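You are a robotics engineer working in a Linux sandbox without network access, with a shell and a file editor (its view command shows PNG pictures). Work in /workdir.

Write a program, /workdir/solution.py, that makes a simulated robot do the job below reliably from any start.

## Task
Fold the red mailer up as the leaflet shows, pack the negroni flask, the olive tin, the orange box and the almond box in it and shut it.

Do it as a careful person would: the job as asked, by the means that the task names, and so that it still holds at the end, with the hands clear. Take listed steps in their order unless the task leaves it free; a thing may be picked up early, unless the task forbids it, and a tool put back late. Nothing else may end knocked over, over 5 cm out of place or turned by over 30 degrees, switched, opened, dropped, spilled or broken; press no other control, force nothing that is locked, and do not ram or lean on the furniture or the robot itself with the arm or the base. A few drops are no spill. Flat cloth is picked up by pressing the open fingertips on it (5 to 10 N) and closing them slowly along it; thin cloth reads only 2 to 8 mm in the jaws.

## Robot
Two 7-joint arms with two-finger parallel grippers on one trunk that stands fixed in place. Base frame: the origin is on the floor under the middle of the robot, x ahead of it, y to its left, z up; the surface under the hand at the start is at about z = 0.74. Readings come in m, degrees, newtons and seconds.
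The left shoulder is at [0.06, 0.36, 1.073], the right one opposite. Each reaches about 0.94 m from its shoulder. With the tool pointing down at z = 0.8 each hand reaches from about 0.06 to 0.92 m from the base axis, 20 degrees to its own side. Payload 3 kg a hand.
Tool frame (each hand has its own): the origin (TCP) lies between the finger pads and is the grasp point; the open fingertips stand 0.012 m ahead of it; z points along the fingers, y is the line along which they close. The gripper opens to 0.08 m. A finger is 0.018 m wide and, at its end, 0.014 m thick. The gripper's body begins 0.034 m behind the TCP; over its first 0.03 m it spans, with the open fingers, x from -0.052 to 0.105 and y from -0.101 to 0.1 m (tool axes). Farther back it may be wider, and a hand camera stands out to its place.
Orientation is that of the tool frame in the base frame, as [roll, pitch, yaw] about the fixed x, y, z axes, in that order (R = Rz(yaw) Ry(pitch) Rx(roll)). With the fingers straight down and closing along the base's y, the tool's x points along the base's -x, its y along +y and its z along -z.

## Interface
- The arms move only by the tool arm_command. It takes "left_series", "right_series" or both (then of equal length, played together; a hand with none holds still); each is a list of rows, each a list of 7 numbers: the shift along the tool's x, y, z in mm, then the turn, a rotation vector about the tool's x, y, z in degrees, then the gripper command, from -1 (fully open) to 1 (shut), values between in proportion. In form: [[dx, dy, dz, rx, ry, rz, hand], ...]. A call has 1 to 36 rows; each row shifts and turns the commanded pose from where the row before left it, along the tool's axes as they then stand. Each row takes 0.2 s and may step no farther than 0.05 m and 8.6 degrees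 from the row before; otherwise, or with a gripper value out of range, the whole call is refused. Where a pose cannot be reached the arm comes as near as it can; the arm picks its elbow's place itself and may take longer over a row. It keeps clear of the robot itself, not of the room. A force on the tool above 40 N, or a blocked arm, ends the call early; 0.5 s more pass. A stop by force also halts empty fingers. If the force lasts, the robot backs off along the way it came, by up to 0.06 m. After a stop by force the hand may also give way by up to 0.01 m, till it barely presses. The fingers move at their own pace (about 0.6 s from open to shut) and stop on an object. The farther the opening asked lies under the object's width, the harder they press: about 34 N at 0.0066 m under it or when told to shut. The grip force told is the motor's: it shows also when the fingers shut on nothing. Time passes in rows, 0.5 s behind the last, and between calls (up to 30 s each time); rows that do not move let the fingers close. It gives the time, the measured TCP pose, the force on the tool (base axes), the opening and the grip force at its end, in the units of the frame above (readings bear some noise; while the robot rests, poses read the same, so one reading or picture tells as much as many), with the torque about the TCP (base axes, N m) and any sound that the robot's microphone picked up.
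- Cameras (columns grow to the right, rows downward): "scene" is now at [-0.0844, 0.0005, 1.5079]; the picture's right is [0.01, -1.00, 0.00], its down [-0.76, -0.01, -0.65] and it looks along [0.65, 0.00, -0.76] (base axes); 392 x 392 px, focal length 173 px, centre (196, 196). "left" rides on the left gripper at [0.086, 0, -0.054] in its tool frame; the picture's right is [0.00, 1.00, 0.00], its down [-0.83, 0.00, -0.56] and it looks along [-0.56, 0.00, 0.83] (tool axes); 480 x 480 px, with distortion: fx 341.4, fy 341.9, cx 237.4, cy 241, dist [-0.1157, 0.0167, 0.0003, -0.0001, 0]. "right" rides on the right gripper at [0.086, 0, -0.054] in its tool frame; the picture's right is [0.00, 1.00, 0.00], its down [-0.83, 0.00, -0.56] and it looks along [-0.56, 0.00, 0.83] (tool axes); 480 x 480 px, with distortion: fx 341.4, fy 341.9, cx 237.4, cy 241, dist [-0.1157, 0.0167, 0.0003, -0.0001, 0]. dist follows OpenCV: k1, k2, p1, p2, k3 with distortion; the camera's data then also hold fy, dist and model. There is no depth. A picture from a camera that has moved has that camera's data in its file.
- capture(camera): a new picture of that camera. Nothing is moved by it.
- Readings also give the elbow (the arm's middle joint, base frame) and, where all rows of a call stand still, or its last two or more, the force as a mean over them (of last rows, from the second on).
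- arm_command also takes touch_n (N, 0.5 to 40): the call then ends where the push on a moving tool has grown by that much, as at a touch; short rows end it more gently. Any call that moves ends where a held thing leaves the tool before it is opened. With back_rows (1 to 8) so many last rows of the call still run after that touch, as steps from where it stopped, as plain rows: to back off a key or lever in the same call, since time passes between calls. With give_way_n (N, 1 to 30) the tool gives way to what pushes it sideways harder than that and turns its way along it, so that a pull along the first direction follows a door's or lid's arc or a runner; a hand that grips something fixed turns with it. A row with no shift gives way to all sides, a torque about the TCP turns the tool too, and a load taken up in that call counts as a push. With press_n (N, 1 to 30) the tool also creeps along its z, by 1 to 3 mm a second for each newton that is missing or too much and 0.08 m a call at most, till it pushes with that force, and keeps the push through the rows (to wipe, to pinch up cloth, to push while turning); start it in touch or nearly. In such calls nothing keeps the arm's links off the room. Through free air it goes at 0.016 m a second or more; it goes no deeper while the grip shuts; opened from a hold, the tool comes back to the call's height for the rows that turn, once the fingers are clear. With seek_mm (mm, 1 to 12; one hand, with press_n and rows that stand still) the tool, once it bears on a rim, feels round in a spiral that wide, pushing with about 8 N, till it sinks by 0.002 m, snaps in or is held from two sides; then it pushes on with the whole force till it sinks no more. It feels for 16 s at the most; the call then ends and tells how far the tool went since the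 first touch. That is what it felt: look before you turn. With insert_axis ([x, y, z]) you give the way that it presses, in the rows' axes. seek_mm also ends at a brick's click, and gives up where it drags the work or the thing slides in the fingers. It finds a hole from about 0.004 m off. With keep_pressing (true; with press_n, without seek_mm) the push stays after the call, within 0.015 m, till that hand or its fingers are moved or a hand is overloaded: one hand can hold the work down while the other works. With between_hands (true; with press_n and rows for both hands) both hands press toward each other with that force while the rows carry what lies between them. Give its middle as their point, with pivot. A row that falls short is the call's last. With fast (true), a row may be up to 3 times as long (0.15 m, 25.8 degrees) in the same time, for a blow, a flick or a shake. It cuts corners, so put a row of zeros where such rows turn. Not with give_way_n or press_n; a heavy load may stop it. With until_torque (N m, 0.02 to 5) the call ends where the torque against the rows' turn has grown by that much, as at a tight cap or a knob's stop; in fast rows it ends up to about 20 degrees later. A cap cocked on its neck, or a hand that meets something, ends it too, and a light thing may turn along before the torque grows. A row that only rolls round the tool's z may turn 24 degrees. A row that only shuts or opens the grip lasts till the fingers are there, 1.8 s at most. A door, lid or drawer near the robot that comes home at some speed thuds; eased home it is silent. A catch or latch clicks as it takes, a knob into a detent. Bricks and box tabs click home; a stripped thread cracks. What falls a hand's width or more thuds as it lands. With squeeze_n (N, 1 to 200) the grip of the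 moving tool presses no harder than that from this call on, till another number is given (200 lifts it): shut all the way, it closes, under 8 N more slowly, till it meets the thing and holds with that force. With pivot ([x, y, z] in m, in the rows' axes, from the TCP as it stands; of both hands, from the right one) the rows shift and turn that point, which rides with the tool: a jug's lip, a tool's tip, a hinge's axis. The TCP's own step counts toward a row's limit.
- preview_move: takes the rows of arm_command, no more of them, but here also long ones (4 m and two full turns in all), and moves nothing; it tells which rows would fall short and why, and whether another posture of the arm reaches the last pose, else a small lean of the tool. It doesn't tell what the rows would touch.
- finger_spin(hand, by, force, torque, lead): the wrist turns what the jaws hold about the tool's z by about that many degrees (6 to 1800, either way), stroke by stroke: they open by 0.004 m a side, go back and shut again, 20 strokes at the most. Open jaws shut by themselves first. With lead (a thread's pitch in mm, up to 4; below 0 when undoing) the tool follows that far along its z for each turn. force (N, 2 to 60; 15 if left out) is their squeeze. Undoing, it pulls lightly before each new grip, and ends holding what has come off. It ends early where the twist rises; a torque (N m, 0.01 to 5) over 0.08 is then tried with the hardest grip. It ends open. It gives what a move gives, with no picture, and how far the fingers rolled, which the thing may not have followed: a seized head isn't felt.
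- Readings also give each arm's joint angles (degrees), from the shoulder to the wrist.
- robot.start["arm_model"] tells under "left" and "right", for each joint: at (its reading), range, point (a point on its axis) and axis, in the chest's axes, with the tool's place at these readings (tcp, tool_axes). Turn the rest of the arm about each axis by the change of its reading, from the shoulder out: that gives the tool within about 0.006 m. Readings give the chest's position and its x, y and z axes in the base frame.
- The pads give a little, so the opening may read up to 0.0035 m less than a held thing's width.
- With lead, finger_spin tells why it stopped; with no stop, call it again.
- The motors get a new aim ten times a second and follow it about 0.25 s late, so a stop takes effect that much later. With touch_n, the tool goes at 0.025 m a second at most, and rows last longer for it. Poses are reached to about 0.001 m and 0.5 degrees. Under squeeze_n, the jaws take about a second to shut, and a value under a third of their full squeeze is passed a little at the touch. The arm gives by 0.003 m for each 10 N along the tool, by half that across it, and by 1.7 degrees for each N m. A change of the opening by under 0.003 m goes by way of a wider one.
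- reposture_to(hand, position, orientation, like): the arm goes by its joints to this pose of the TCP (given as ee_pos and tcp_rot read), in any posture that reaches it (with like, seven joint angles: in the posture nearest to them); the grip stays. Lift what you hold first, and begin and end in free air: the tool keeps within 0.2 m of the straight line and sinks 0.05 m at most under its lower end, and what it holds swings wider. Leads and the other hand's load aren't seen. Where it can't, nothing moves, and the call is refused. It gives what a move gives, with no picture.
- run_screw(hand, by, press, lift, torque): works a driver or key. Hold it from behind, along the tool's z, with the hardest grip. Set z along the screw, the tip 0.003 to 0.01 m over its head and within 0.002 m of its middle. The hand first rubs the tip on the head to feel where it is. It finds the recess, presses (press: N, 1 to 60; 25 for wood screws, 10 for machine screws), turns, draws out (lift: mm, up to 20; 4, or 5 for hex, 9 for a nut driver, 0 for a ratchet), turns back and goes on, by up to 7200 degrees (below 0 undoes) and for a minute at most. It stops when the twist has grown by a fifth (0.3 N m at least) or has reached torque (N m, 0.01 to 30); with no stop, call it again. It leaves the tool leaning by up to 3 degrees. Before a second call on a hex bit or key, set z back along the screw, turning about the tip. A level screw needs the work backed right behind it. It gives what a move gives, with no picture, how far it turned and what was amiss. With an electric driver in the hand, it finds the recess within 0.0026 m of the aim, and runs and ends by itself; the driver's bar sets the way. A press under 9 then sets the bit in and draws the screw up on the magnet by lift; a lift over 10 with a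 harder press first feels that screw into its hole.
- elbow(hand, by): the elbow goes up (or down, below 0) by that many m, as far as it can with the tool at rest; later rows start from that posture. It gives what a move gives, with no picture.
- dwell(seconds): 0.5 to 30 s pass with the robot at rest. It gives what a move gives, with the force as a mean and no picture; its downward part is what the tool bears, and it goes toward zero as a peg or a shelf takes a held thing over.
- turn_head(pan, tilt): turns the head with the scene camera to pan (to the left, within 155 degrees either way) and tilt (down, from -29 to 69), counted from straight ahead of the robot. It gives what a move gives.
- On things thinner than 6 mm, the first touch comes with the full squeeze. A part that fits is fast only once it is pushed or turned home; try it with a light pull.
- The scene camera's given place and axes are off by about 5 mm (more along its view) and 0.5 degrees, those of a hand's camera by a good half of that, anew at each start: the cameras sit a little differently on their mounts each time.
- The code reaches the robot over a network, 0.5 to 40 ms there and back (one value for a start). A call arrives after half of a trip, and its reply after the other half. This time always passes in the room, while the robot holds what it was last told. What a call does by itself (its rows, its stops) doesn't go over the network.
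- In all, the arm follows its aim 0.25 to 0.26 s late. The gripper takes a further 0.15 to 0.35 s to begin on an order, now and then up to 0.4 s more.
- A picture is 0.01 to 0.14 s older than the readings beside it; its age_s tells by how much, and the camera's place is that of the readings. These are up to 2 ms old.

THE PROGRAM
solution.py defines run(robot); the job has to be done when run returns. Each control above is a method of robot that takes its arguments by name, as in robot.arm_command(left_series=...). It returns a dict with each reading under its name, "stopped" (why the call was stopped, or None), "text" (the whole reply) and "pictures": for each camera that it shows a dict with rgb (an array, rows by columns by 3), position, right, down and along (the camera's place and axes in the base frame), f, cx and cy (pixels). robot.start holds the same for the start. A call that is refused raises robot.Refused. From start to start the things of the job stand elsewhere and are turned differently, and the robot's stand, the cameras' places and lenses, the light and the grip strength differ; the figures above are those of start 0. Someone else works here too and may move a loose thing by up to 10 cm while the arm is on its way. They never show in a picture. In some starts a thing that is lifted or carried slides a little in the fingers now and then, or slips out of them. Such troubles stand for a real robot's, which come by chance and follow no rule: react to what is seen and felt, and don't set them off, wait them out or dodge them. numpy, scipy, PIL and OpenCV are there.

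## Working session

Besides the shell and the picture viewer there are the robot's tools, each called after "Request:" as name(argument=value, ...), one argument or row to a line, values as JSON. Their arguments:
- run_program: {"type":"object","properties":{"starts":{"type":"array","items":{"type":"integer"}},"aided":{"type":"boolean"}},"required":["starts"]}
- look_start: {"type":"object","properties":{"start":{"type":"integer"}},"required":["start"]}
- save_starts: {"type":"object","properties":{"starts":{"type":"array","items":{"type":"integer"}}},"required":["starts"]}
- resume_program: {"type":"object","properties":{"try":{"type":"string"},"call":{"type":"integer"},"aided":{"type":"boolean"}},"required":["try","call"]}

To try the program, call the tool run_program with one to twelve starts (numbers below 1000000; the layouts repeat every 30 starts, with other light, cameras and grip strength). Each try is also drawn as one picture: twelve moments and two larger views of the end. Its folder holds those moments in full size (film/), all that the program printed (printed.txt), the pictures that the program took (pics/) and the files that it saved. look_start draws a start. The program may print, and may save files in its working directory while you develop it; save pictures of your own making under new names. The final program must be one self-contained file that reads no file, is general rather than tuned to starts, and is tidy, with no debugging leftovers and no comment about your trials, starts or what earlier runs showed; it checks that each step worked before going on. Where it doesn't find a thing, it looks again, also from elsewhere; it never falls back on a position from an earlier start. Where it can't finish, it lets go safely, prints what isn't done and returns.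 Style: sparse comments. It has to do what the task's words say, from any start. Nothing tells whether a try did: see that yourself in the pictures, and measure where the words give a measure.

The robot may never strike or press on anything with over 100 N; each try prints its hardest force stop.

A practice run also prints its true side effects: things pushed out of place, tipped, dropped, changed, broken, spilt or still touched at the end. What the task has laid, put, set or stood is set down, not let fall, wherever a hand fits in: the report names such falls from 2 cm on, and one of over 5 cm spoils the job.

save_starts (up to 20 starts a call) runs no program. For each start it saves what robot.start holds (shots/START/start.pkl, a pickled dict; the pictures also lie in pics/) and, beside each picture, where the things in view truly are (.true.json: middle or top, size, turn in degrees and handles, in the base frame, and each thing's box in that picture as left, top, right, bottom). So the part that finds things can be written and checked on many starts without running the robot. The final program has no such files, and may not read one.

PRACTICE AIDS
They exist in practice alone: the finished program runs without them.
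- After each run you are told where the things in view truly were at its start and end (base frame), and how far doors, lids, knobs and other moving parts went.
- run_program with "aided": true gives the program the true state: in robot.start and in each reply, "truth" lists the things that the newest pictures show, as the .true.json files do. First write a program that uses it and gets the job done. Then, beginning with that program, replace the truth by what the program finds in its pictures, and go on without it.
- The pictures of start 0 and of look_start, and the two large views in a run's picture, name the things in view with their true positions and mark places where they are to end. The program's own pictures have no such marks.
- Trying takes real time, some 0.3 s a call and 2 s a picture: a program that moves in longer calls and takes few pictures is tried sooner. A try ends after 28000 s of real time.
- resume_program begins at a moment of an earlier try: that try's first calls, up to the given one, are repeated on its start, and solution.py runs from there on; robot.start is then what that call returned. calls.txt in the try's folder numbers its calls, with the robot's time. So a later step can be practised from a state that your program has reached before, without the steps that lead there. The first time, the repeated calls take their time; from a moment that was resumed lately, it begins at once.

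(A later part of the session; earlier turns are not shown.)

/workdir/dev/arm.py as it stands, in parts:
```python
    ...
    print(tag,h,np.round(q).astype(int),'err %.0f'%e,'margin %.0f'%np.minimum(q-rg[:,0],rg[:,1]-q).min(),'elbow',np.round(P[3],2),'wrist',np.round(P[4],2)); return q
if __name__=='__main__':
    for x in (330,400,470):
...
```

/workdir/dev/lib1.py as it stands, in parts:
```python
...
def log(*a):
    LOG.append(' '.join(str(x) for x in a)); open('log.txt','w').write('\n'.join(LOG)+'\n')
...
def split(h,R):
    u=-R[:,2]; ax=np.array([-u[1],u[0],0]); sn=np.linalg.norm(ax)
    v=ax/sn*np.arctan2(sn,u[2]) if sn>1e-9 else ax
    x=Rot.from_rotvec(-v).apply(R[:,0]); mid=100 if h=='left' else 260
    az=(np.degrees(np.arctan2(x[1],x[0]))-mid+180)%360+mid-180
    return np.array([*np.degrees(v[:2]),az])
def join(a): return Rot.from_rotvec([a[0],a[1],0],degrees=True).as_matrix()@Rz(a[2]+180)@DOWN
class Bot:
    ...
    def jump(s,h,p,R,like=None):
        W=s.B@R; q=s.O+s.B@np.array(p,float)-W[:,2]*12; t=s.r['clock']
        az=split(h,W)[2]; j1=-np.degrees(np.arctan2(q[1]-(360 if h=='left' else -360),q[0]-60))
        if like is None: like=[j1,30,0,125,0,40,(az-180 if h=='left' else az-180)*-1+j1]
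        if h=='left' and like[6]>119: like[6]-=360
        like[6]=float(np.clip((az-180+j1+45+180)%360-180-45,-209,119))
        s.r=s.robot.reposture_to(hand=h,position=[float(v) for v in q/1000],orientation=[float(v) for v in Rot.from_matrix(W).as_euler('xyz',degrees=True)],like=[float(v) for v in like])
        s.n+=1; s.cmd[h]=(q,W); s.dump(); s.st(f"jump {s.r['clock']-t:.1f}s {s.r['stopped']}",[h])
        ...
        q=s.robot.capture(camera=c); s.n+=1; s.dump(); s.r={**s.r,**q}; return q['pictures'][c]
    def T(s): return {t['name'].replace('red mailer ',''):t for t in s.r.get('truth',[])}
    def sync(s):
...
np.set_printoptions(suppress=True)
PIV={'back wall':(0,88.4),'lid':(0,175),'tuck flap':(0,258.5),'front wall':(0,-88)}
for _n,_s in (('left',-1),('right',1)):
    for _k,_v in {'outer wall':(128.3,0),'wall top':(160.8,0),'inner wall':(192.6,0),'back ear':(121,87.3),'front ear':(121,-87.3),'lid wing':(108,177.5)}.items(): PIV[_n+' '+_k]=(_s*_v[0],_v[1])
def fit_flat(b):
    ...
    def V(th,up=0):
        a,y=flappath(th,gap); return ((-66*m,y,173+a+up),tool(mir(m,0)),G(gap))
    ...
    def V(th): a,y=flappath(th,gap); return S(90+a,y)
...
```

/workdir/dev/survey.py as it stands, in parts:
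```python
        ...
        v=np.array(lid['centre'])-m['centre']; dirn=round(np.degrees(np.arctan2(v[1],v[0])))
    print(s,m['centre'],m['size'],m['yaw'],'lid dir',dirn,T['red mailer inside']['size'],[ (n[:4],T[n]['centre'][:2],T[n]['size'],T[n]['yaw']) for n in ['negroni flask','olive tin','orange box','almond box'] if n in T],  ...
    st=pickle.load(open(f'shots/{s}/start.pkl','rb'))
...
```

View /workdir/dev/v.png

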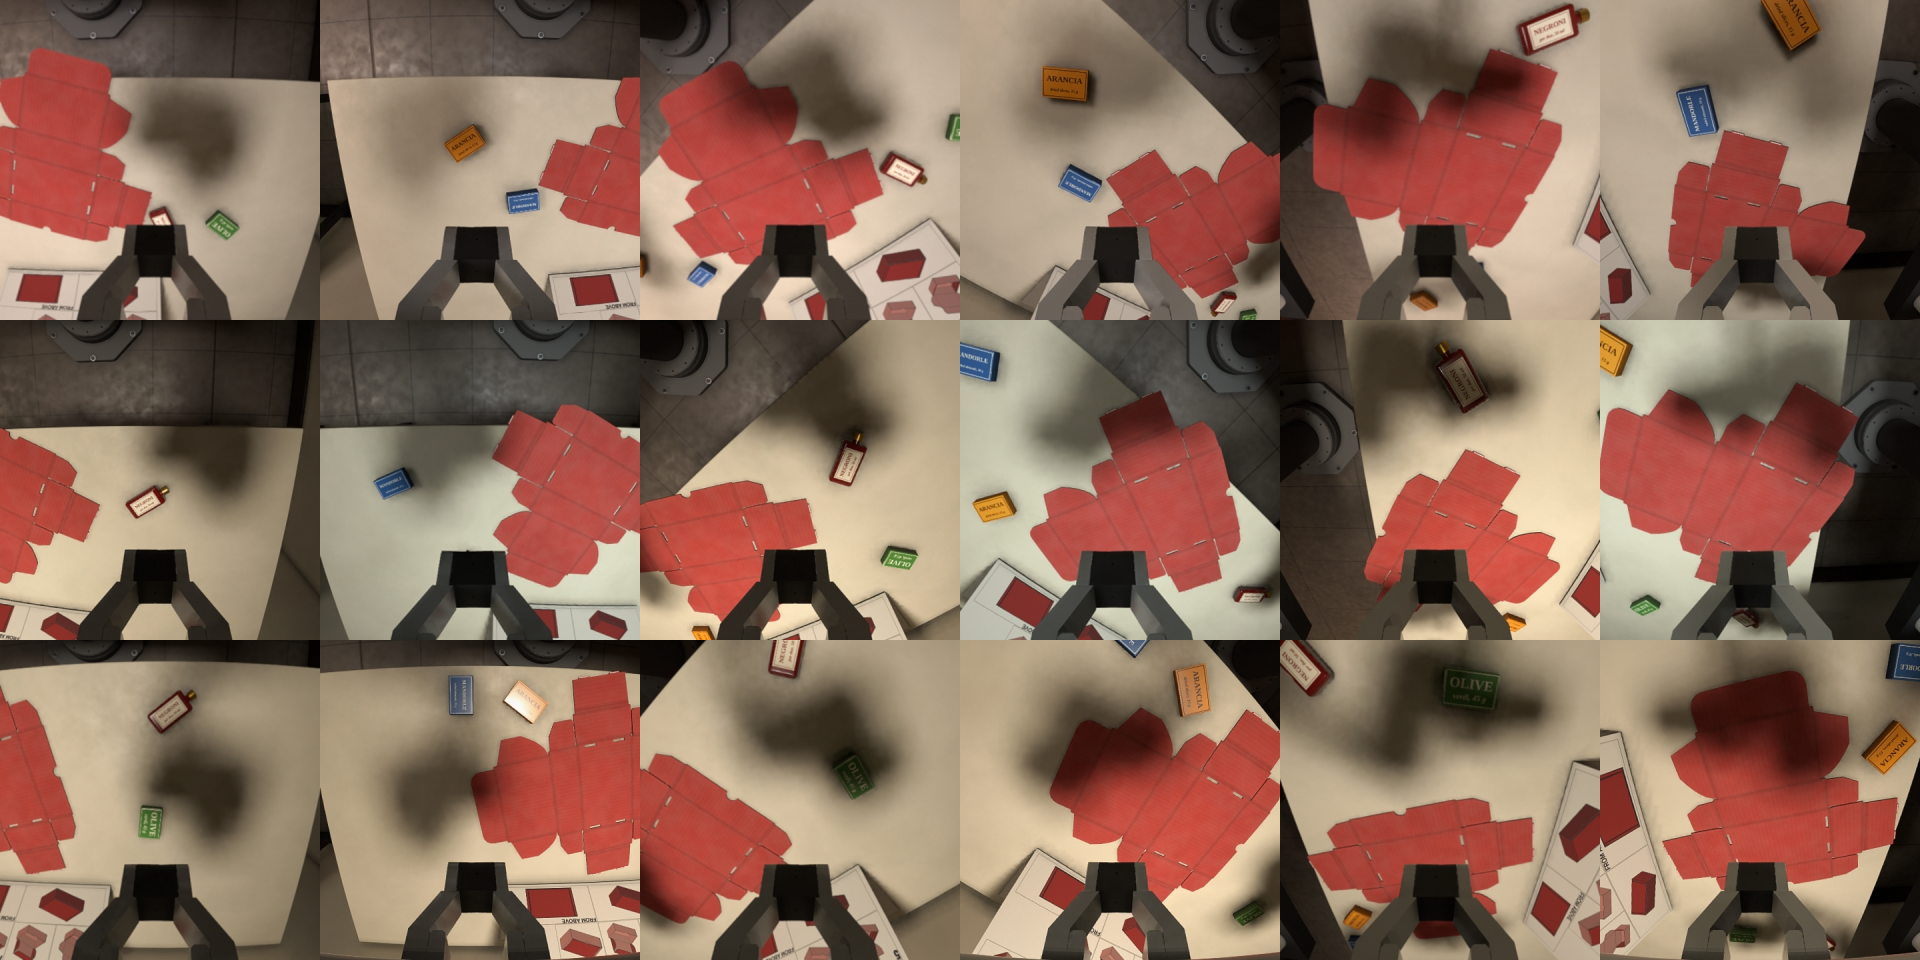

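```bash
mkdir -p /workdir/src; cd /workdir/src; cat > a_head.py <<'E'
"""Folds the red mailer, packs the four things in it and shuts it.

Lengths are in mm, angles in degrees, heights count from the table top. A hand's
place is the point midway between its fingertips. A pose on the table is (x, y, yaw).
The mailer's own frame lies in the middle of its base, with Y toward the lid.
"""
import cv2
import numpy as np
from scipy.optimize import least_squares
from scipy.spatial.transform import Rotation

TABLE_Z = 740.0
HANDS = ("left", "right")
SIDE = {"left": -1, "right": 1}
ROOM = (0.0, 0.0, 0.0)


class Failed(Exception):
    pass


def sind(a):
    return np.sin(np.radians(a))


def cosd(a):
    return np.cos(np.radians(a))


def wrap(a, half=180):
    return (a + half) % (2 * half) - half


def turning(vector):
    return Rotation.from_rotvec(np.radians(vector)).as_matrix()


def rx(a):
    return turning([a, 0, 0])


def ry(a):
    return turning([0, a, 0])


def rz(a):
    return turning([0, 0, a])


def to_room(pose, points):
    return np.asarray(points, float) @ rz(pose[2]).T + [pose[0], pose[1], 0]


def to_local(pose, points):
    return (np.asarray(points, float) - [pose[0], pose[1], 0]) @ rz(pose[2])


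def arc(start, end, step):
    return np.linspace(start, end, int(abs(end - start) / step) + 2)[1:]


E
cat > b_shapes.py <<'E'
# ---------------------------------------------------------------- shapes

CARD = 3.0

# length, width, height
THINGS = {
    "negroni flask": (95, 44, 19),
    "olive tin": (70, 46, 19),
    "orange box": (70, 46, 18),
    "almond box": (68, 44, 20),
}


def rectangle(x0, x1, y0, y1):
    return [(x0, y0), (x1, y0), (x1, y1), (x0, y1)]


def mailer_panels():
    """name: (parent, a point of the crease, the way it extends from there, outline)"""
    tuck = [(81.5, 232), (81.5, 263), (79, 273), (71.5, 280.3), (61.5, 283)]
    ear = [(95, 62), (149, 62), (149, 99), (125, 113), (95, 113)]
    wing = [(87, 119.5), (100, 123), (110, 130), (120, 142), (128, 154), (135.5, 168),
            (135.5, 207), (87, 224)]
    panels = {
        "base": (None, None, None, rectangle(-98.3, 98.3, -59, 59)),
        "front": ("base", (0, -59), (0, -1), rectangle(-95, 95, -117, -59)),
        "back": ("base", (0, 59), (0, 1), rectangle(-95, 95, 59, 117.7)),
        "lid": ("back", (0, 117.7), (0, 1), rectangle(-87, 87, 117.7, 232)),
        "tuck": ("lid", (0, 232), (0, 1), tuck + [(-x, y) for x, y in tuck[::-1]]),
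    }
    for hand, m in SIDE.items():
        for name, parent, crease, outline in (
            ("front ear", "front", 95, [(x, -y) for x, y in ear]),
            ("back ear", "back", 95, ear),
            ("wing", "lid", 87, wing),
            ("outer", "base", 98.3, rectangle(98.3, 157.5, -59, 59)),
            ("top", hand + " outer", 157.5, rectangle(157.5, 164, -56, 56)),
            ("inner", hand + " top", 164, [(164, -56), (219.5, -52), (219.5, 52), (164, 56)]),
        ):
            panels[f"{hand} {name}"] = (parent, (m * crease, 0), (m, 0),
                                        [(m * x, y) for x, y in outline])
    return panels


PANELS = mailer_panels()


def prism(outline, z0, z1):
    return np.array([(x, y, z) for z in (z0, z1) for x, y in outline], float)


def mailer_solids(folds):
    placed, solids = {}, []
    for name, (parent, crease, way, outline) in PANELS.items():
        R, t = placed.get(parent, (np.eye(3), np.zeros(3)))
        if folds.get(name):
            Q = turning(np.array([way[1], -way[0], 0]) * folds[name])
            c = np.array([*crease, CARD / 2])
            R, t = R @ Q, t + R @ (c - Q @ c)
        placed[name] = R, t
        solids.append(prism(outline, 0, CARD) @ R.T + t)
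    return solids


def thing_solids(name):
    length, width, height = THINGS[name]
    if name == "negroni flask":
        length = FLASK_BODY
    return [prism(rectangle(-length / 2, length / 2, -width / 2, width / 2), 0, height)]


FLASK_BODY = 74
E
cat > c_vision.py <<'E'
# ---------------------------------------------------------------- vision

class View:
    """A hand camera's picture, with its colours taken relative to the table's."""

    def __init__(self, hand, picture, opening, white=None):
        self.hand = hand
        self.position = np.array(picture["position"]) * 1000 - [0, 0, TABLE_Z]
        self.axes = np.array([picture[k] for k in ("right", "down", "along")])
        self.focal = np.array([picture["f"], picture.get("fy", picture["f"])])
        self.middle = np.array([picture["cx"], picture["cy"]])
        self.dist = np.array(picture.get("dist", np.zeros(5)), float)
        self.mount = np.zeros(6)
        rgb = cv2.GaussianBlur(np.asarray(picture["rgb"], np.float32), (0, 0), 0.9)
        self.white = table_colour(rgb) if white is None else white
        self.rgb = rgb / self.white
        self.light = np.log(self.rgb.mean(2) + 6)
        r, g, b = np.log(self.rgb + 5).transpose(2, 0, 1)
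        self.warm, self.cool = r - g, b - g
        rows, columns = np.mgrid[:rgb.shape[0], :rgb.shape[1]]
        below = rows - self.middle[1] - 0.25 * self.focal[1]
        beside = np.abs(columns - self.middle[0]) - 58 - 1.7 * opening
        self.clear = np.float32((below < 0) | (beside > 0.68 * below))

    def camera(self, mount=None):
        mount = self.mount if mount is None else mount
        return self.position + mount[:3] @ self.axes, turning(mount[3:]) @ self.axes

    def project(self, points, mount=None):
        position, axes = self.camera(mount)
        p = (points - position) @ axes.T
        q = np.clip(p[..., :2] / np.maximum(p[..., 2:], 1), -1.6, 1.6)
        k1, k2, p1, p2, k3 = self.dist
        r2 = (q * q).sum(-1, keepdims=True)
        skew = r2 * [p2, p1] + 2 * q * (q @ [p2, p1])[..., None]
        return (q * (1 + r2 * (k1 + r2 * (k2 + r2 * k3))) + skew) * self.focal + self.middle

    def on_plane(self, pixels, z):
        q = ((pixels - self.middle) / self.focal).reshape(-1, 1, 2)
        q = cv2.undistortPoints(q, np.eye(3), self.dist)[:, 0]
        position, axes = self.camera()
        rays = np.c_[q, np.ones(len(q))] @ axes
        return position + rays * (z - position[2]) / np.minimum(rays[:, 2:], -1e-3)

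    def strength(self, name):
        """How much each pixel has the colour of that thing; the table has none."""
        warm, cool = self.warm, self.cool
        if name == "olive tin":
            return np.minimum(-warm, 0.25 - cool)
        if name == "almond box":
            return np.minimum(cool - 0.1, 0.2 - warm)
        if name == "orange box":
            return np.minimum(warm + 0.15, -0.8 * cool)
        return np.minimum(0.6 * warm, 0.6 * warm + cool + 0.1)

    def mask(self, name):
        return self.strength(name) > 0.24


def table_colour(rgb):
    pixels = rgb[::4, ::4].reshape(-1, 3)
    pixels = pixels[(pixels[:, 1] > np.percentile(pixels[:, 1], 60)) & (pixels.max(1) < 250)]
    return np.median(pixels / pixels[:, 1:2], 0).astype(np.float32)


def sample(image, pixels):
    flat = np.float32(pixels).reshape(-1, pixels.shape[-2], 2)
    values = cv2.remap(np.float32(image), flat, None, cv2.INTER_LINEAR)
    return values.reshape(pixels.shape[:-1])


def ground(xs, ys, z=0.0):
    return np.stack(np.broadcast_arrays(xs[:, None], ys[None], z), -1)


def silhouette(view, solids):
    """Points round the solids' outline as (corner, corner, share), with outward normals."""
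    cover = np.zeros(view.light.shape, np.uint8)
    marks, normals, first = [], [], 0
    for solid in solids:
        corners = view.project(solid)
        hull = cv2.convexHull(np.float32(corners), returnPoints=False)[:, 0]
        cv2.fillPoly(cover, [np.int32(corners[hull] * 16)], 1, shift=4)
        for i, j in zip(hull, np.roll(hull, -1)):
            along = corners[j] - corners[i]
            n = int(np.linalg.norm(along) / 6)
            marks += [(first + i, first + j, (k + 0.5) / n) for k in range(n)]
            normals += [np.array([along[1], -along[0]]) / np.linalg.norm(along) for _ in range(n)]
        first += len(solid)
    marks, normals = np.reshape(marks, (-1, 3)), np.reshape(normals, (-1, 2))
    if not len(marks):
        return marks, normals
    pixels = view.project(marked(np.vstack(solids), marks))
    around = pixels[:, None] + normals[:, None] * np.array([-6, 3.5, 7])[:, None]
    keep = (sample(cover, around)[:, 1:].max(1) < 0.5) & (sample(view.clear, around).min(1) > 0.9)
    return marks[keep], normals[keep]


def marked(corners, marks):
    share = marks[:, 2:]
    return corners[marks[:, 0].astype(int)] * (1 - share) + corners[marks[:, 1].astype(int)] * share


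def edge_offsets(view, name, pixels, normals, reach):
    """How far along each normal the thing's colour ends, and whether it does at all."""
    steps = np.arange(-reach - 3, reach + 3.1, 0.5)
    line = pixels[:, None] + normals[:, None] * steps[:, None]
    profile = sample(np.clip(view.strength(name), 0, 0.45), line)
    drop = profile[:, :-12] - profile[:, 12:]
    fine = np.maximum(profile[:, 4:-8] - profile[:, 8:-4], 0)
    offsets = steps[6:-6]
    usable = (drop > 0.15) & (profile[:, 12:] < 0.2) & (sample(view.clear, line)[:, 12:] > 0.9)
    score = fine * usable * (1 - 0.5 * np.abs(offsets) / reach)
    weight = fine ** 2 * (np.abs(offsets - offsets[score.argmax(1)][:, None]) < 1.6)
    return weight @ offsets / (weight.sum(1) + 1e-9), score.max(1) > 0.03


def fit(views, name, shape, guess, spread, reaches=(16, 9, 5, 3), calibrate=False):
    """Moves shape(values) onto its outline in the pictures.

    Returns the values and the share of the outline that the pictures bear out. With
    calibrate, it also finds how the cameras sit on their mounts.
    """
    n = len(guess)
    prior, spread = np.array(guess, float), np.array(spread, float)
    if calibrate:
        prior = np.r_[prior, np.zeros(12)]
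        spread = np.r_[spread, np.tile([3, 3, 5, 0.3, 0.3, 0.3], 2)]
    values = prior.copy()

    def mount(view, values):
        return values[n:].reshape(2, 6)[HANDS.index(view.hand)] if calibrate else view.mount

    def misses(values):
        corners = np.vstack(shape(values[:n]))
        return np.concatenate([[]] + [
            ((view.project(marked(corners, marks), mount(view, values)) - seen) * normals).sum(1)
            for view, marks, normals, seen in edges])

    def cost(values, scale):
        miss = misses(values)
        softened = np.sign(miss) * scale * np.sqrt(np.log1p((miss / scale) ** 2))
        return np.r_[softened, 1.5 * (values - prior) / spread]

    for reach in reaches:
        edges, expected = [], 0
        solids = shape(values[:n])
        for view in views:
            marks, normals = silhouette(view, solids)
            if len(marks):
                pixels = view.project(marked(np.vstack(solids), marks))
                offsets, found = edge_offsets(view, name, pixels, normals, reach)
                seen = pixels + normals * offsets[:, None]
                edges.append((view, marks[found], normals[found], seen[found]))
                expected += len(marks)
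        values = least_squares(cost, values, args=(reach / 3,), x_scale=spread, max_nfev=8).x
        for view in views:
            view.mount = mount(view, values)
    return values[:n], (np.abs(misses(values)) < 2).sum() / max(expected, 20)


def fit_mailer(views, pose, folds, loose=(), **options):
    """Returns the pose, the folds with the loose ones measured, and how well it fits."""
    def shape(values):
        solids = mailer_solids({**folds, **dict(zip(loose, values[3:]))})
        return [to_room(values, solid) for solid in solids]

    guess = [*pose, *(folds.get(name, 0) for name in loose)]
    values, quality = fit(views, "mailer", shape, guess, [30, 30, 10] + [8] * len(loose), **options)
    return values[:3], {**folds, **dict(zip(loose, values[3:]))}, quality


def search_blank(views, cell=4.0, half=66):
    """The best match of the flat blank in the views, taken as seen from above."""
    xs, ys = np.arange(50, 1150, cell), np.arange(-800, 800, cell)
    votes = counts = 0
    for view in views:
        pixels = view.project(ground(xs, ys, CARD))
        seen = sample(view.clear, pixels)
        votes = votes + seen * (2 * sample(view.mask("mailer"), pixels) - 1)
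        counts = counts + seen
    red = np.float32(votes / np.maximum(counts, 1))
    best = (-np.inf, ROOM)
    for yaw in range(-180, 180, 4):
        stencil = np.zeros((2 * half + 1, 2 * half + 1), np.float32)
        for *_, outline in PANELS.values():
            corners = (np.array(outline) - [0, 55]) @ rz(yaw)[:2, :2].T / cell + half
            cv2.fillPoly(stencil, [np.int32(corners[:, ::-1] * 16)], 1, shift=4)
        stencil = 1.5 * stencil - 0.5 * cv2.dilate(stencil, np.ones((7, 7)))
        _, score, _, (j, i) = cv2.minMaxLoc(cv2.matchTemplate(red, stencil, cv2.TM_CCORR))
        if score > best[0]:
            best = score, (*to_room((xs[i + half], ys[j + half], yaw), (0, -55, 0))[:2], yaw)
    return best[1]


def find_table(views):
    """The pose of the table's front edge at y = 0, and the table's span along that edge."""
    xs, ys = np.arange(200, 620, 1.0), np.arange(-480, 481, 6.0)
    points = []
    for view in views:
        pixels = view.project(ground(xs, ys))
        light = sample(view.light, pixels)
        usable = (sample(view.clear, pixels) > 0.99) & (sample(view.mask("mailer"), pixels) < 0.01)
        rise = (light[6:] - light[:-6]) * (usable[6:] & usable[:-6])
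        rise = cv2.blur(rise, (1, 5))
        points += [(xs[i + 3], y) for y, i, top in zip(ys, rise.argmax(0), rise.max(0)) if top > 0.15]
    if len(points) < 30:
        return None
    x, y = np.array(points).T
    lines = [(at, slope) for slope in np.arange(-0.3, 0.3, 0.004) for at in (x - slope * y)[::4]]
    at, slope = max(lines, key=lambda line: (np.abs(x - line[0] - line[1] * y) < 4).sum())
    on = np.abs(x - at - slope * y) < 5
    if on.sum() < 30:
        return None
    slope, at = np.polyfit(y[on], x[on], 1)
    edge = (at, 0.0, -np.degrees(np.arctan(slope)))
    span = []
    for sign in (-1, 1):
        across = sign * np.arange(380, 760, 3.0)
        drops, counts = 0, 0
        for view in views:
            pixels = view.project(to_room(edge, ground(np.arange(20, 420, 5.0), across)))
            light, seen = sample(view.light, pixels), sample(view.clear, pixels) > 0.99
            seen = seen[:, 4:] & seen[:, :-4]
            drops = drops + (seen & (light[:, :-4] - light[:, 4:] > 0.15)).sum(0)
            counts = counts + seen.sum(0)
        ends = (counts < 20) | (drops > 0.6 * counts)
        span.append(across[2 + (ends.argmax() if ends.any() else len(ends) - 1)])
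    return edge, span


def find_thing(view, name, hidden=()):
    """Every (quality, pose) at which the view shows the thing lying on the table."""
    mask = np.uint8(view.mask(name))
    for solid in hidden:
        hull = cv2.convexHull(np.int32(view.project(solid)))
        cv2.fillPoly(mask, [hull], 0)
        cv2.polylines(mask, [hull], True, 0, 7)
    mask = cv2.morphologyEx(mask, cv2.MORPH_CLOSE, np.ones((5, 5)))
    solids = thing_solids(name)
    length, width, height = np.ptp(solids[0], axis=0)
    finds = []
    for contour in cv2.findContours(mask, cv2.RETR_EXTERNAL, cv2.CHAIN_APPROX_SIMPLE)[0]:
        hull = cv2.convexHull(contour)[:, 0]
        if cv2.contourArea(hull) < 200:
            continue
        corners = view.on_plane(hull, 0.6 * height)[:, :2]
        middle, sides, yaw = cv2.minAreaRect(np.float32(corners))
        if not (-12 < max(sides) - length < 30 and -10 < min(sides) - width < 26):
            continue
        for turn in (0, 90):
            pose, quality = fit([view], name, lambda pose: [to_room(pose, solids[0])],
                                (*middle, yaw + turn), (10, 10, 20), reaches=(8, 5, 3))
            inside = view.project(to_room(pose, prism(rectangle(-12, 12, -8, 8), height, height)))
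            whole = sample(view.clear, view.project(to_room(pose, solids[0]))).min() > 0.9
            labelled = name != "negroni flask" or sample(view.mask(name), inside).mean() < 0.6
            if whole and labelled:
                finds.append((quality, pose))
    return finds


E
cat > ../dev/vt.py <<'E'
import sys,json,glob,time,numpy as np,cv2
src=''.join(open(f'/workdir/src/{f}.py').read() for f in ('a_head','b_shapes','c_vision')); exec(compile(src,'src','exec'))
np.set_printoptions(suppress=True,precision=1,linewidth=200)
PIV={'back wall':(0,88.4),'lid':(0,175),'tuck flap':(0,258.5),'front wall':(0,-88)}
for _n,_s in (('left',-1),('right',1)):
    for _k,_v in {'outer wall':(128.3,0),'wall top':(160.8,0),'inner wall':(192.6,0),'back ear':(121,87.3),'front ear':(121,-87.3),'lid wing':(108,177.5)}.items(): PIV[_n+' '+_k]=(_s*_v[0],_v[1])
def truth(n):
    T={}
    for f in glob.glob(f'/workdir/shots/{n%30}/pics/*.true.json'):
        for t in json.load(open(f))['things']: T[t['name'].replace('red mailer ','')]=t
    A=[(0,0)]+[PIV[n] for n in T if n in PIV]; W=[T['red mailer']['centre'][:2]]+[T[n]['centre'][:2] for n in T if n in PIV]
    A=np.array(A,float); W=np.array(W)*1000; a=A-A.mean(0); w=W-W.mean(0)
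    yaw=np.degrees(np.arctan2((a[:,0]*w[:,1]-a[:,1]*w[:,0]).sum(),(a*w).sum())); o=W.mean(0)-rz(yaw)[:2,:2]@A.mean(0)
    return T,np.array([*o,yaw])
def load(f,white=None,opening=0):
    p=json.load(open(f[:-4]+'.json')); p['rgb']=cv2.imread(f)[...,::-1]; v=View(f[:-4].split('_')[-1],p,opening,white); v.raw=p['rgb']; return v
def loadall(fs):
    W={}; V=[]
    for f in fs:
        v=load(f,W.get(f[-8:])); W[f[-8:]]=v.white; V.append(v)
    return V
def overlay(v,solids,name='mailer',k=2):
    o=cv2.resize(np.clip(255*(v.raw[...,::-1]/255.)**.7,0,255).astype(np.uint8),None,fx=k,fy=k,interpolation=cv2.INTER_CUBIC)
    m,n=silhouette(v,solids)
    if len(m):
        px=v.project(marked(np.vstack(solids),m)); off,ok=edge_offsets(v,name,px,n,3)
        for p,a,b in zip(px,off,ok): cv2.circle(o,tuple(int(t) for t in np.round((p+.5)*k-.5)),1,(0,255,0) if b and abs(a)<2 else (255,255,0) if b else (255,0,255),-1)
    return o
if __name__=='__main__':
    for d in sorted(glob.glob('/workdir/runs/067_*')):
        n=int(d.split('start')[1]); T,tp=truth(n); V=loadall(sorted(glob.glob(d+'/pics/*.png'))[3:9]); t=time.time()
        p0=search_blank(V); p1,_,q1=fit_mailer(V,p0,{}); p,_,q=fit_mailer(V,p1,{},calibrate=True,reaches=(6,4,3)); t1=time.time()-t
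        tb=find_table(V[:2]); e=lambda p:np.r_[p[:2]-tp[:2],wrap(p[2]-tp[2])]
        print(n,e(np.array(p0)),e(p1),round(q1,2),e(p),round(q,2),V[0].mount,V[1].mount,'%.1fs'%t1,np.array(tb[0]),np.array(tb[1]))
        S=[to_room(p,s) for s in mailer_solids({})]; s=''
        for name in THINGS:
            F=sorted([f for v in V for f in find_thing(v,name,S)],key=lambda f:-f[0]); c=np.array([*np.array(T[name]['centre'][:2])*1000,T[name]['yaw']])
            good=[f for f in F if np.linalg.norm(f[1][:2]-c[:2])<25 and f[0]>.6]; bad=[round(float(f[0]),2) for f in F if np.linalg.norm(f[1][:2]-c[:2])>=25]
            s+=f"  {name[:3]} n{len(good)} "+(f"q{good[0][0]:.2f} {to_local(c,[*good[0][1][:2],0])[:2]} {wrap(good[0][1][2]-c[2],90):.0f}" if good else '')+(f' bad{max(bad)}' if bad else '')
        print(s)
        if n==8: cv2.imwrite('/workdir/dev/v.png',np.hstack([overlay(V[5],S),overlay(V[4],S)]))
E
cd ..; python3 dev/vt.py
```

```text
0 [ 1.1 -2.5 -2.2] [-0.5 -1.4 -0.4] 0.79 [-1.3 -1.6 -0.1] 0.98 [-0.8 -3.   0.9  0.   0.2 -0.4] [-0.8 -1.7  2.   0.1  0.   0.1] 2.6s [430.6   0.   -0.1] [-689.  590.]
  neg n0   oli n0   ora n1 q1.00 [-0.   0.6] 0 bad0.46  alm n2 q0.67 [-1.  -2.5] -0
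15 [-3.1 -3.1  1. ] [-1.8 -0.6 -0.2] 0.7 [0.  0.2 0.1] 0.98 [-1.7 -1.4  6.1  0.1  0.1  0.5] [-1.7 -0.   4.5  0.4 -0.2 -0.4] 2.6s [331.1   0.    0.1] [-656.  542.]
  neg n3 q0.96 [-8.1 -1. ] 0 bad0.3  oli n2 q0.62 [-4.  -0.2] 4  ora n1 q1.00 [-1.5  0. ] 0  alm n2 q1.00 [1.1 0.8] -0
17 [0.7 0.1 0.8] [-0.5 -0.5  0.2] 0.99 [0.1 0.2 0. ] 0.99 [ 2.  -0.   0.8  0.1 -0.  -0.2] [-0.4  0.8  0.5 -0.  -0.  -0.1] 2.3s [480.2   0.    0. ] [-704.  491.]
  neg n1 q0.64 [-7.8  2. ] -1  oli n1 q0.65 [3.9 2. ] 2  ora n0   alm n1 q0.70 [3.5 0.1] -5
2 [ 0.8  0.8 -0.8] [ 0.2 -0.4 -0. ] 0.93 [0.3 0.3 0. ] 0.99 [-0.3  1.1  1.   0.  -0.1 -0.1] [ 0.7 -0.5  3.2  0.1 -0.2  0.2] 2.3s [331.    0.    0.1] [-653.  542.]
  neg n2 q0.96 [-9.  -0.4] -0  oli n3 q0.79 [-1.9  0.4] -0  ora n1 q1.00 [-1.7  1.9] 1  alm n1 q0.67 [1.  1.9] -4
21 [ 1.1 -1.5  0.9] [ 0.2 -0.4  0. ] 0.82 [ 0.5 -0.4 -0.1] 0.98 [ 0.7  0.3  3.8 -0.3 -0.3 -0.1] [ 0.5 -0.8 -2.3  0.2  0.1 -0.1] 3.1s [431.5   0.    0. ] [-689.  542.]
  neg n1 q0.61 [-7.7 -3.8] -0  oli n0   ora n1 q1.00 [1.2 0.4] -0  alm n1 q0.96 [1.3 1.8] 2
22 [ 1.8  0.  -0.3] [2.  0.  0.2] 0.54 [ 0.6 -1.1 -0. ] 0.98 [ 0.1  3.6  3.5 -0.2  0.2  0.1] [ 1.4 -0.7 -7.9  0.1 -0.1  0.1] 3.2s [331.5   0.    0.2] [-641.  641.]
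  neg n1 q0.91 [-9.5 -1.2] 1  oli n2 q0.79 [-2.5 -0.4] -0  ora n1 q1.00 [ 1.1 -0.1] 0  alm n0 
26 [-0.7  4.2 -1. ] [-2.9  3.1  0.3] 0.45 [-2.5 -0.  -0. ] 0.96 [-0.6  2.6  1.2  0.3 -0.1 -0.5] [-0.9 -3.9  9.7  0.1  0.3 -0.1] 3.2s [477.    0.    0.1] [-701.  542.]
  neg n0   oli n3 q0.68 [-3.9 -0.9] 2  ora n1 q1.00 [-1.4  1. ] 1  alm n2 q0.79 [-1.8 -1. ] 0
4 [0.4 2.8 1.9] [-1.9  1.   0. ] 0.87 [-1.3  1.3  0.1] 0.96 [ 1.  -1.8 -0.6  0.4  0.1  0.1] [ 1.9  1.2  6.1  0.1 -0.2 -0. ] 3.6s [430.7   0.    0.1] [-590.  692.]
  neg n0   oli n0   ora n2 q1.00 [ 1.6 -1. ] -0  alm n3 q0.84 [-2.7 -0.4] -2
7 [-1.9 -0.9 -1.1] [-1.5 -3.  -0.1] 0.5 [-0.2  0.   0. ] 0.98 [-1.2  4.3  4.9  0.   0.2  0. ] [ 1.3  3.   7.8 -0.1 -0.2  0.2] 3.5s [431.2   0.   -0. ] [-680.  542.]
  neg n0   oli n3 q0.77 [1.9 1. ] 1  ora n1 q1.00 [-0.9 -1.4] 1  alm n2 q0.92 [0.8 0.6] 1
8 [-0.4 -2.8  0.5] [-0.2 -2.3  0.4] 0.67 [-0.5  0.1  0. ] 0.96 [ 1.2 -1.2  0.8 -0.2 -0.2 -0.1] [ 2.9 -1.6  6.7  0.2 -0.  -0.2] 3.1s [480.5   0.    0.1] [-689.  590.]
  neg n0   oli n0   ora n1 q1.00 [ 0.6 -1.5] 2  alm n1 q0.77 [-0.9 -0.3] 3
```

View /workdir/dev/v.png

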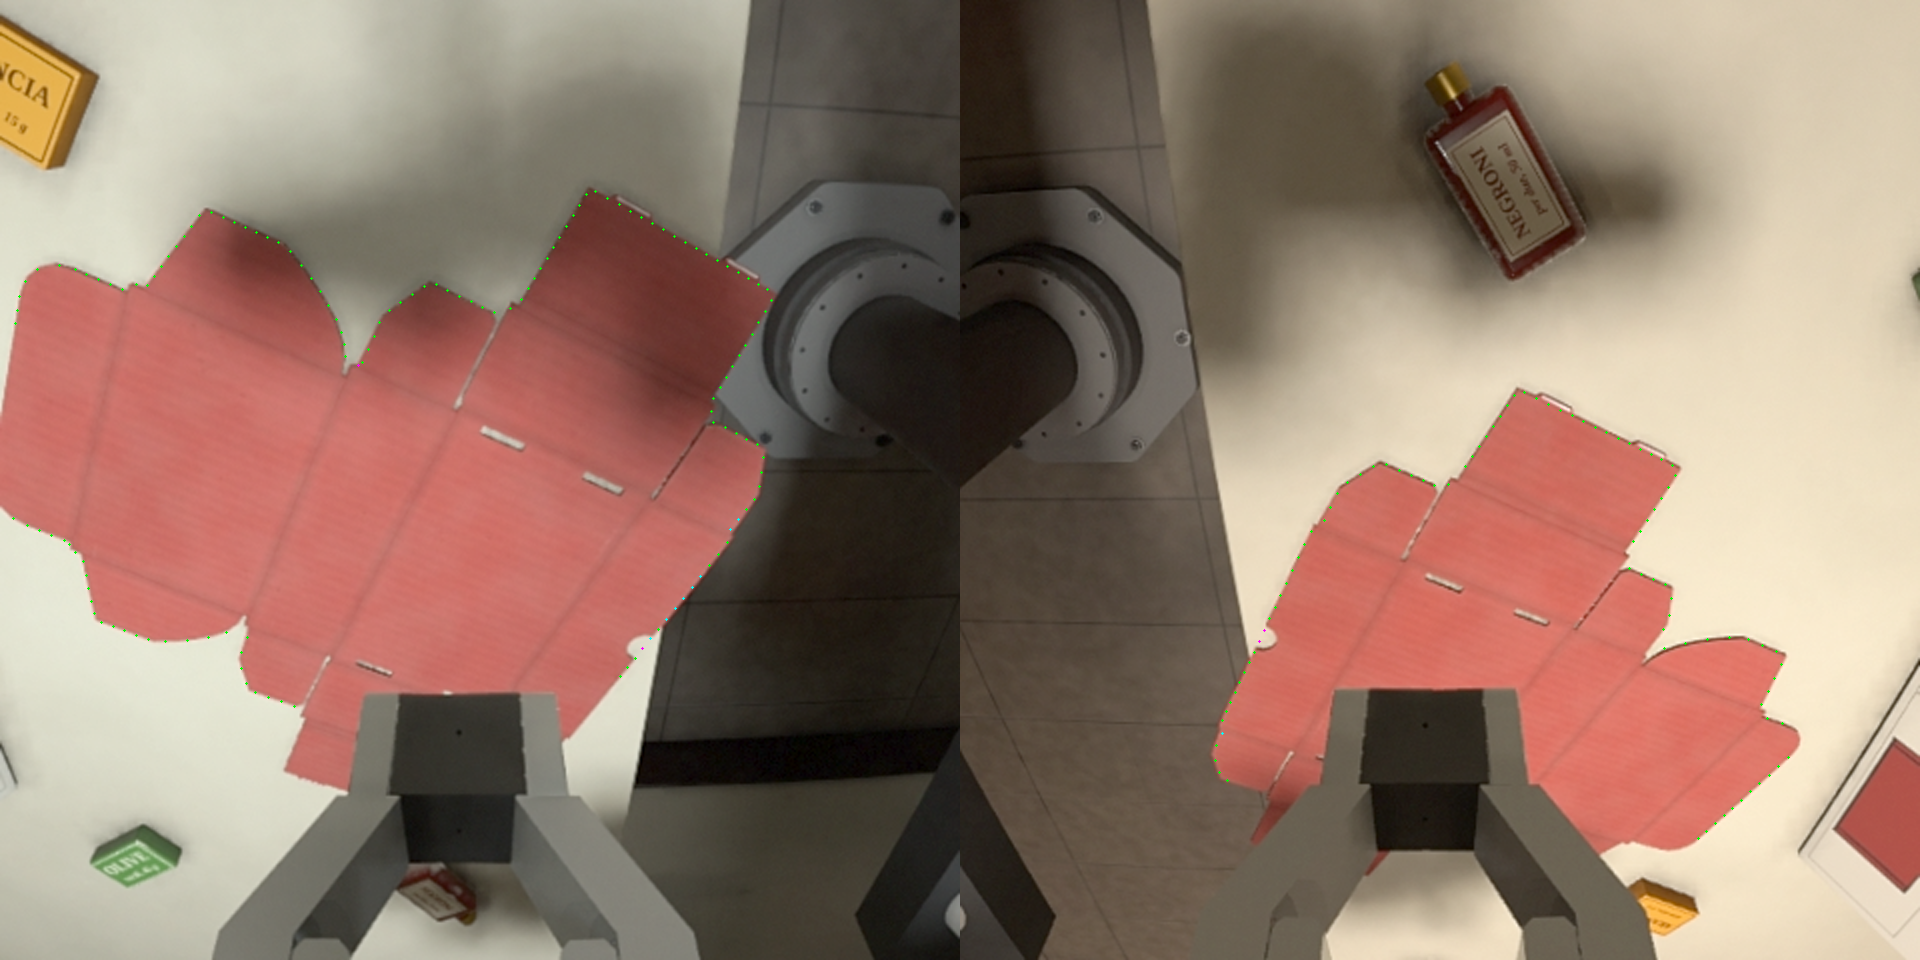

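```bash
cd /workdir; ls src dev
```

```text
dev:
all_a.png
all_b.png
arm.py
e.py
lg
lib0.py
lib1.py
mk
mont.py
rect.py
survey.py
t.py
top.py
v.png
v2.png
vt.py

src:
a_head.py
b_shapes.py
c_vision.py
```

```bash
cd /workdir; cat > dev/t2.py <<'E'
exec(open('/workdir/dev/vt.py').read().split("if __name__")[0])
import collections
names=[(n,i%len(p[3])) for n,p in PANELS.items() for i in range(2*len(p[3]))]
st=collections.defaultdict(list); crops=[]
for d in sorted(glob.glob('/workdir/runs/067_*')):
    n=int(d.split('start')[1]); T,tp=truth(n); V=loadall(sorted(glob.glob(d+'/pics/*.png'))[3:])
    p1,_,q1=fit_mailer(V,tp,{}); p,_,q=fit_mailer(V,p1,{},calibrate=True,reaches=(9,6,4,3))
    e=lambda p:np.r_[p[:2]-tp[:2],wrap(p[2]-tp[2])]
    print(n,e(p),round(q,2),V[0].mount,V[1].mount)
    S=[to_room(p,s) for s in mailer_solids({})]
    for v in V:
        m,nr=silhouette(v,S)
        if not len(m): continue
        P=marked(np.vstack(S),m); px=v.project(P); off,ok=edge_offsets(v,'mailer',px,nr,4)
        mm=np.linalg.norm(v.on_plane(px+nr,1.5)-v.on_plane(px,1.5),axis=1)
        for k,o,g,s in zip(m,off,ok,mm):
            if g and s<1.5: st[(names[int(k[0])][0].replace('left ','').replace('right ',''),*sorted((names[int(k[0])][1],names[int(k[1])][1])))].append(o*s)
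    if n in (0,4,8,22):
      for name in THINGS:
        c=np.array([*np.array(T[name]['centre'][:2])*1000,10]); k=0
        for v in V:
            u=v.project(c).astype(int)
            if 40<u[0]<440 and 40<u[1]<330 and k<2:
                k+=1; w=np.s_[u[1]-40:u[1]+40,u[0]-40:u[0]+40]; s=np.uint8(np.clip(v.strength(name)[w]*255/.6,0,255))
                crops.append(np.hstack([v.raw[w][...,::-1],np.dstack([s,s,s*(s>102)])]))
for k in sorted(st):
    if len(st[k])>30: print(k,round(np.median(st[k]),1),end='; ')
while len(crops)%6: crops.append(crops[0]*0)
cv2.imwrite('/workdir/dev/v.png',cv2.resize(np.vstack([np.hstack(crops[i:i+6]) for i in range(0,len(crops),6)]),None,fx=1.8,fy=1.8))
E
python3 dev/t2.py
```

```text
0 [-1.1 -1.3 -0.1] 0.96 [ 0.9 -2.7  1.1 -0.   0.3 -0.5] [-0.5 -1.5  2.1  0.1  0.1  0.1]
15 [0.5 0.  0.1] 0.98 [-1.8 -1.4  5.8  0.1  0.   0.5] [-2.8  0.5  4.6  0.4 -0.3 -0.4]
17 [0.4 0.2 0. ] 0.98 [ 2.7  0.4  0.4  0.1  0.  -0.2] [-0.6  1.3  0.3 -0.  -0.  -0.1]
2 [0.5 0.2 0. ] 0.98 [-1.2  1.1  0.5  0.1 -0.2 -0.1] [ 0.5  0.2  3.2  0.  -0.2  0.3]
21 [ 0.7 -0.5 -0. ] 0.97 [ 0.7 -0.3  3.6 -0.2 -0.3 -0.1] [ 0.2 -0.6 -2.4  0.2  0.1 -0. ]
22 [ 0.8 -1.2  0. ] 0.98 [ 1.7  4.4  3.1 -0.3  0.3  0.1] [ 0.7 -0.6 -8.1  0.1 -0.2  0.1]
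26 [-2.1  0.2 -0.1] 0.95 [-0.7  3.1  1.4  0.3 -0.2 -0.6] [-0.5 -1.7  9.6 -0.1  0.4 -0.1]
4 [-0.8  1.1  0.1] 0.95 [ 0.7 -1.5 -0.7  0.4  0.1  0.1] [ 0.2  2.   5.   0.1 -0.3  0.1]
7 [0.1 0.2 0.1] 0.98 [-0.3  4.   5.1  0.1  0.3  0.1] [ 0.4  3.3  8.  -0.1 -0.3  0.2]
8 [-0.2 -0.4  0. ] 0.95 [ 2.1 -0.9  1.1 -0.1 -0.1 -0.1] [ 2.1 -3.   7.   0.3 -0.  -0.1]
('back ear', 1, 2) -0.5; ('back ear', 2, 3) -0.5; ('back ear', 3, 4) 0.1; ('front', 0, 1) -0.0; ('front ear', 1, 2) -0.2; ('front ear', 2, 3) 0.0; ('front ear', 3, 4) 0.9; ('inner', 0, 1) -0.1; ('inner', 1, 2) 0.4; ('inner', 2, 3) -0.3; ('lid', 1, 2) -0.1; ('outer', 0, 1) 0.5; ('outer', 2, 3) 0.1; ('tuck', 0, 1) -0.1; ('tuck', 4, 5) 0.2; ('tuck', 8, 9) -0.1; ('wing', 1, 2) -1.0; ('wing', 2, 3) -0.7; ('wing', 3, 4) -0.3; ('wing', 4, 5) -0.1; ('wing', 5, 6) 0.1; ('wing', 6, 7) 0.0; 
```

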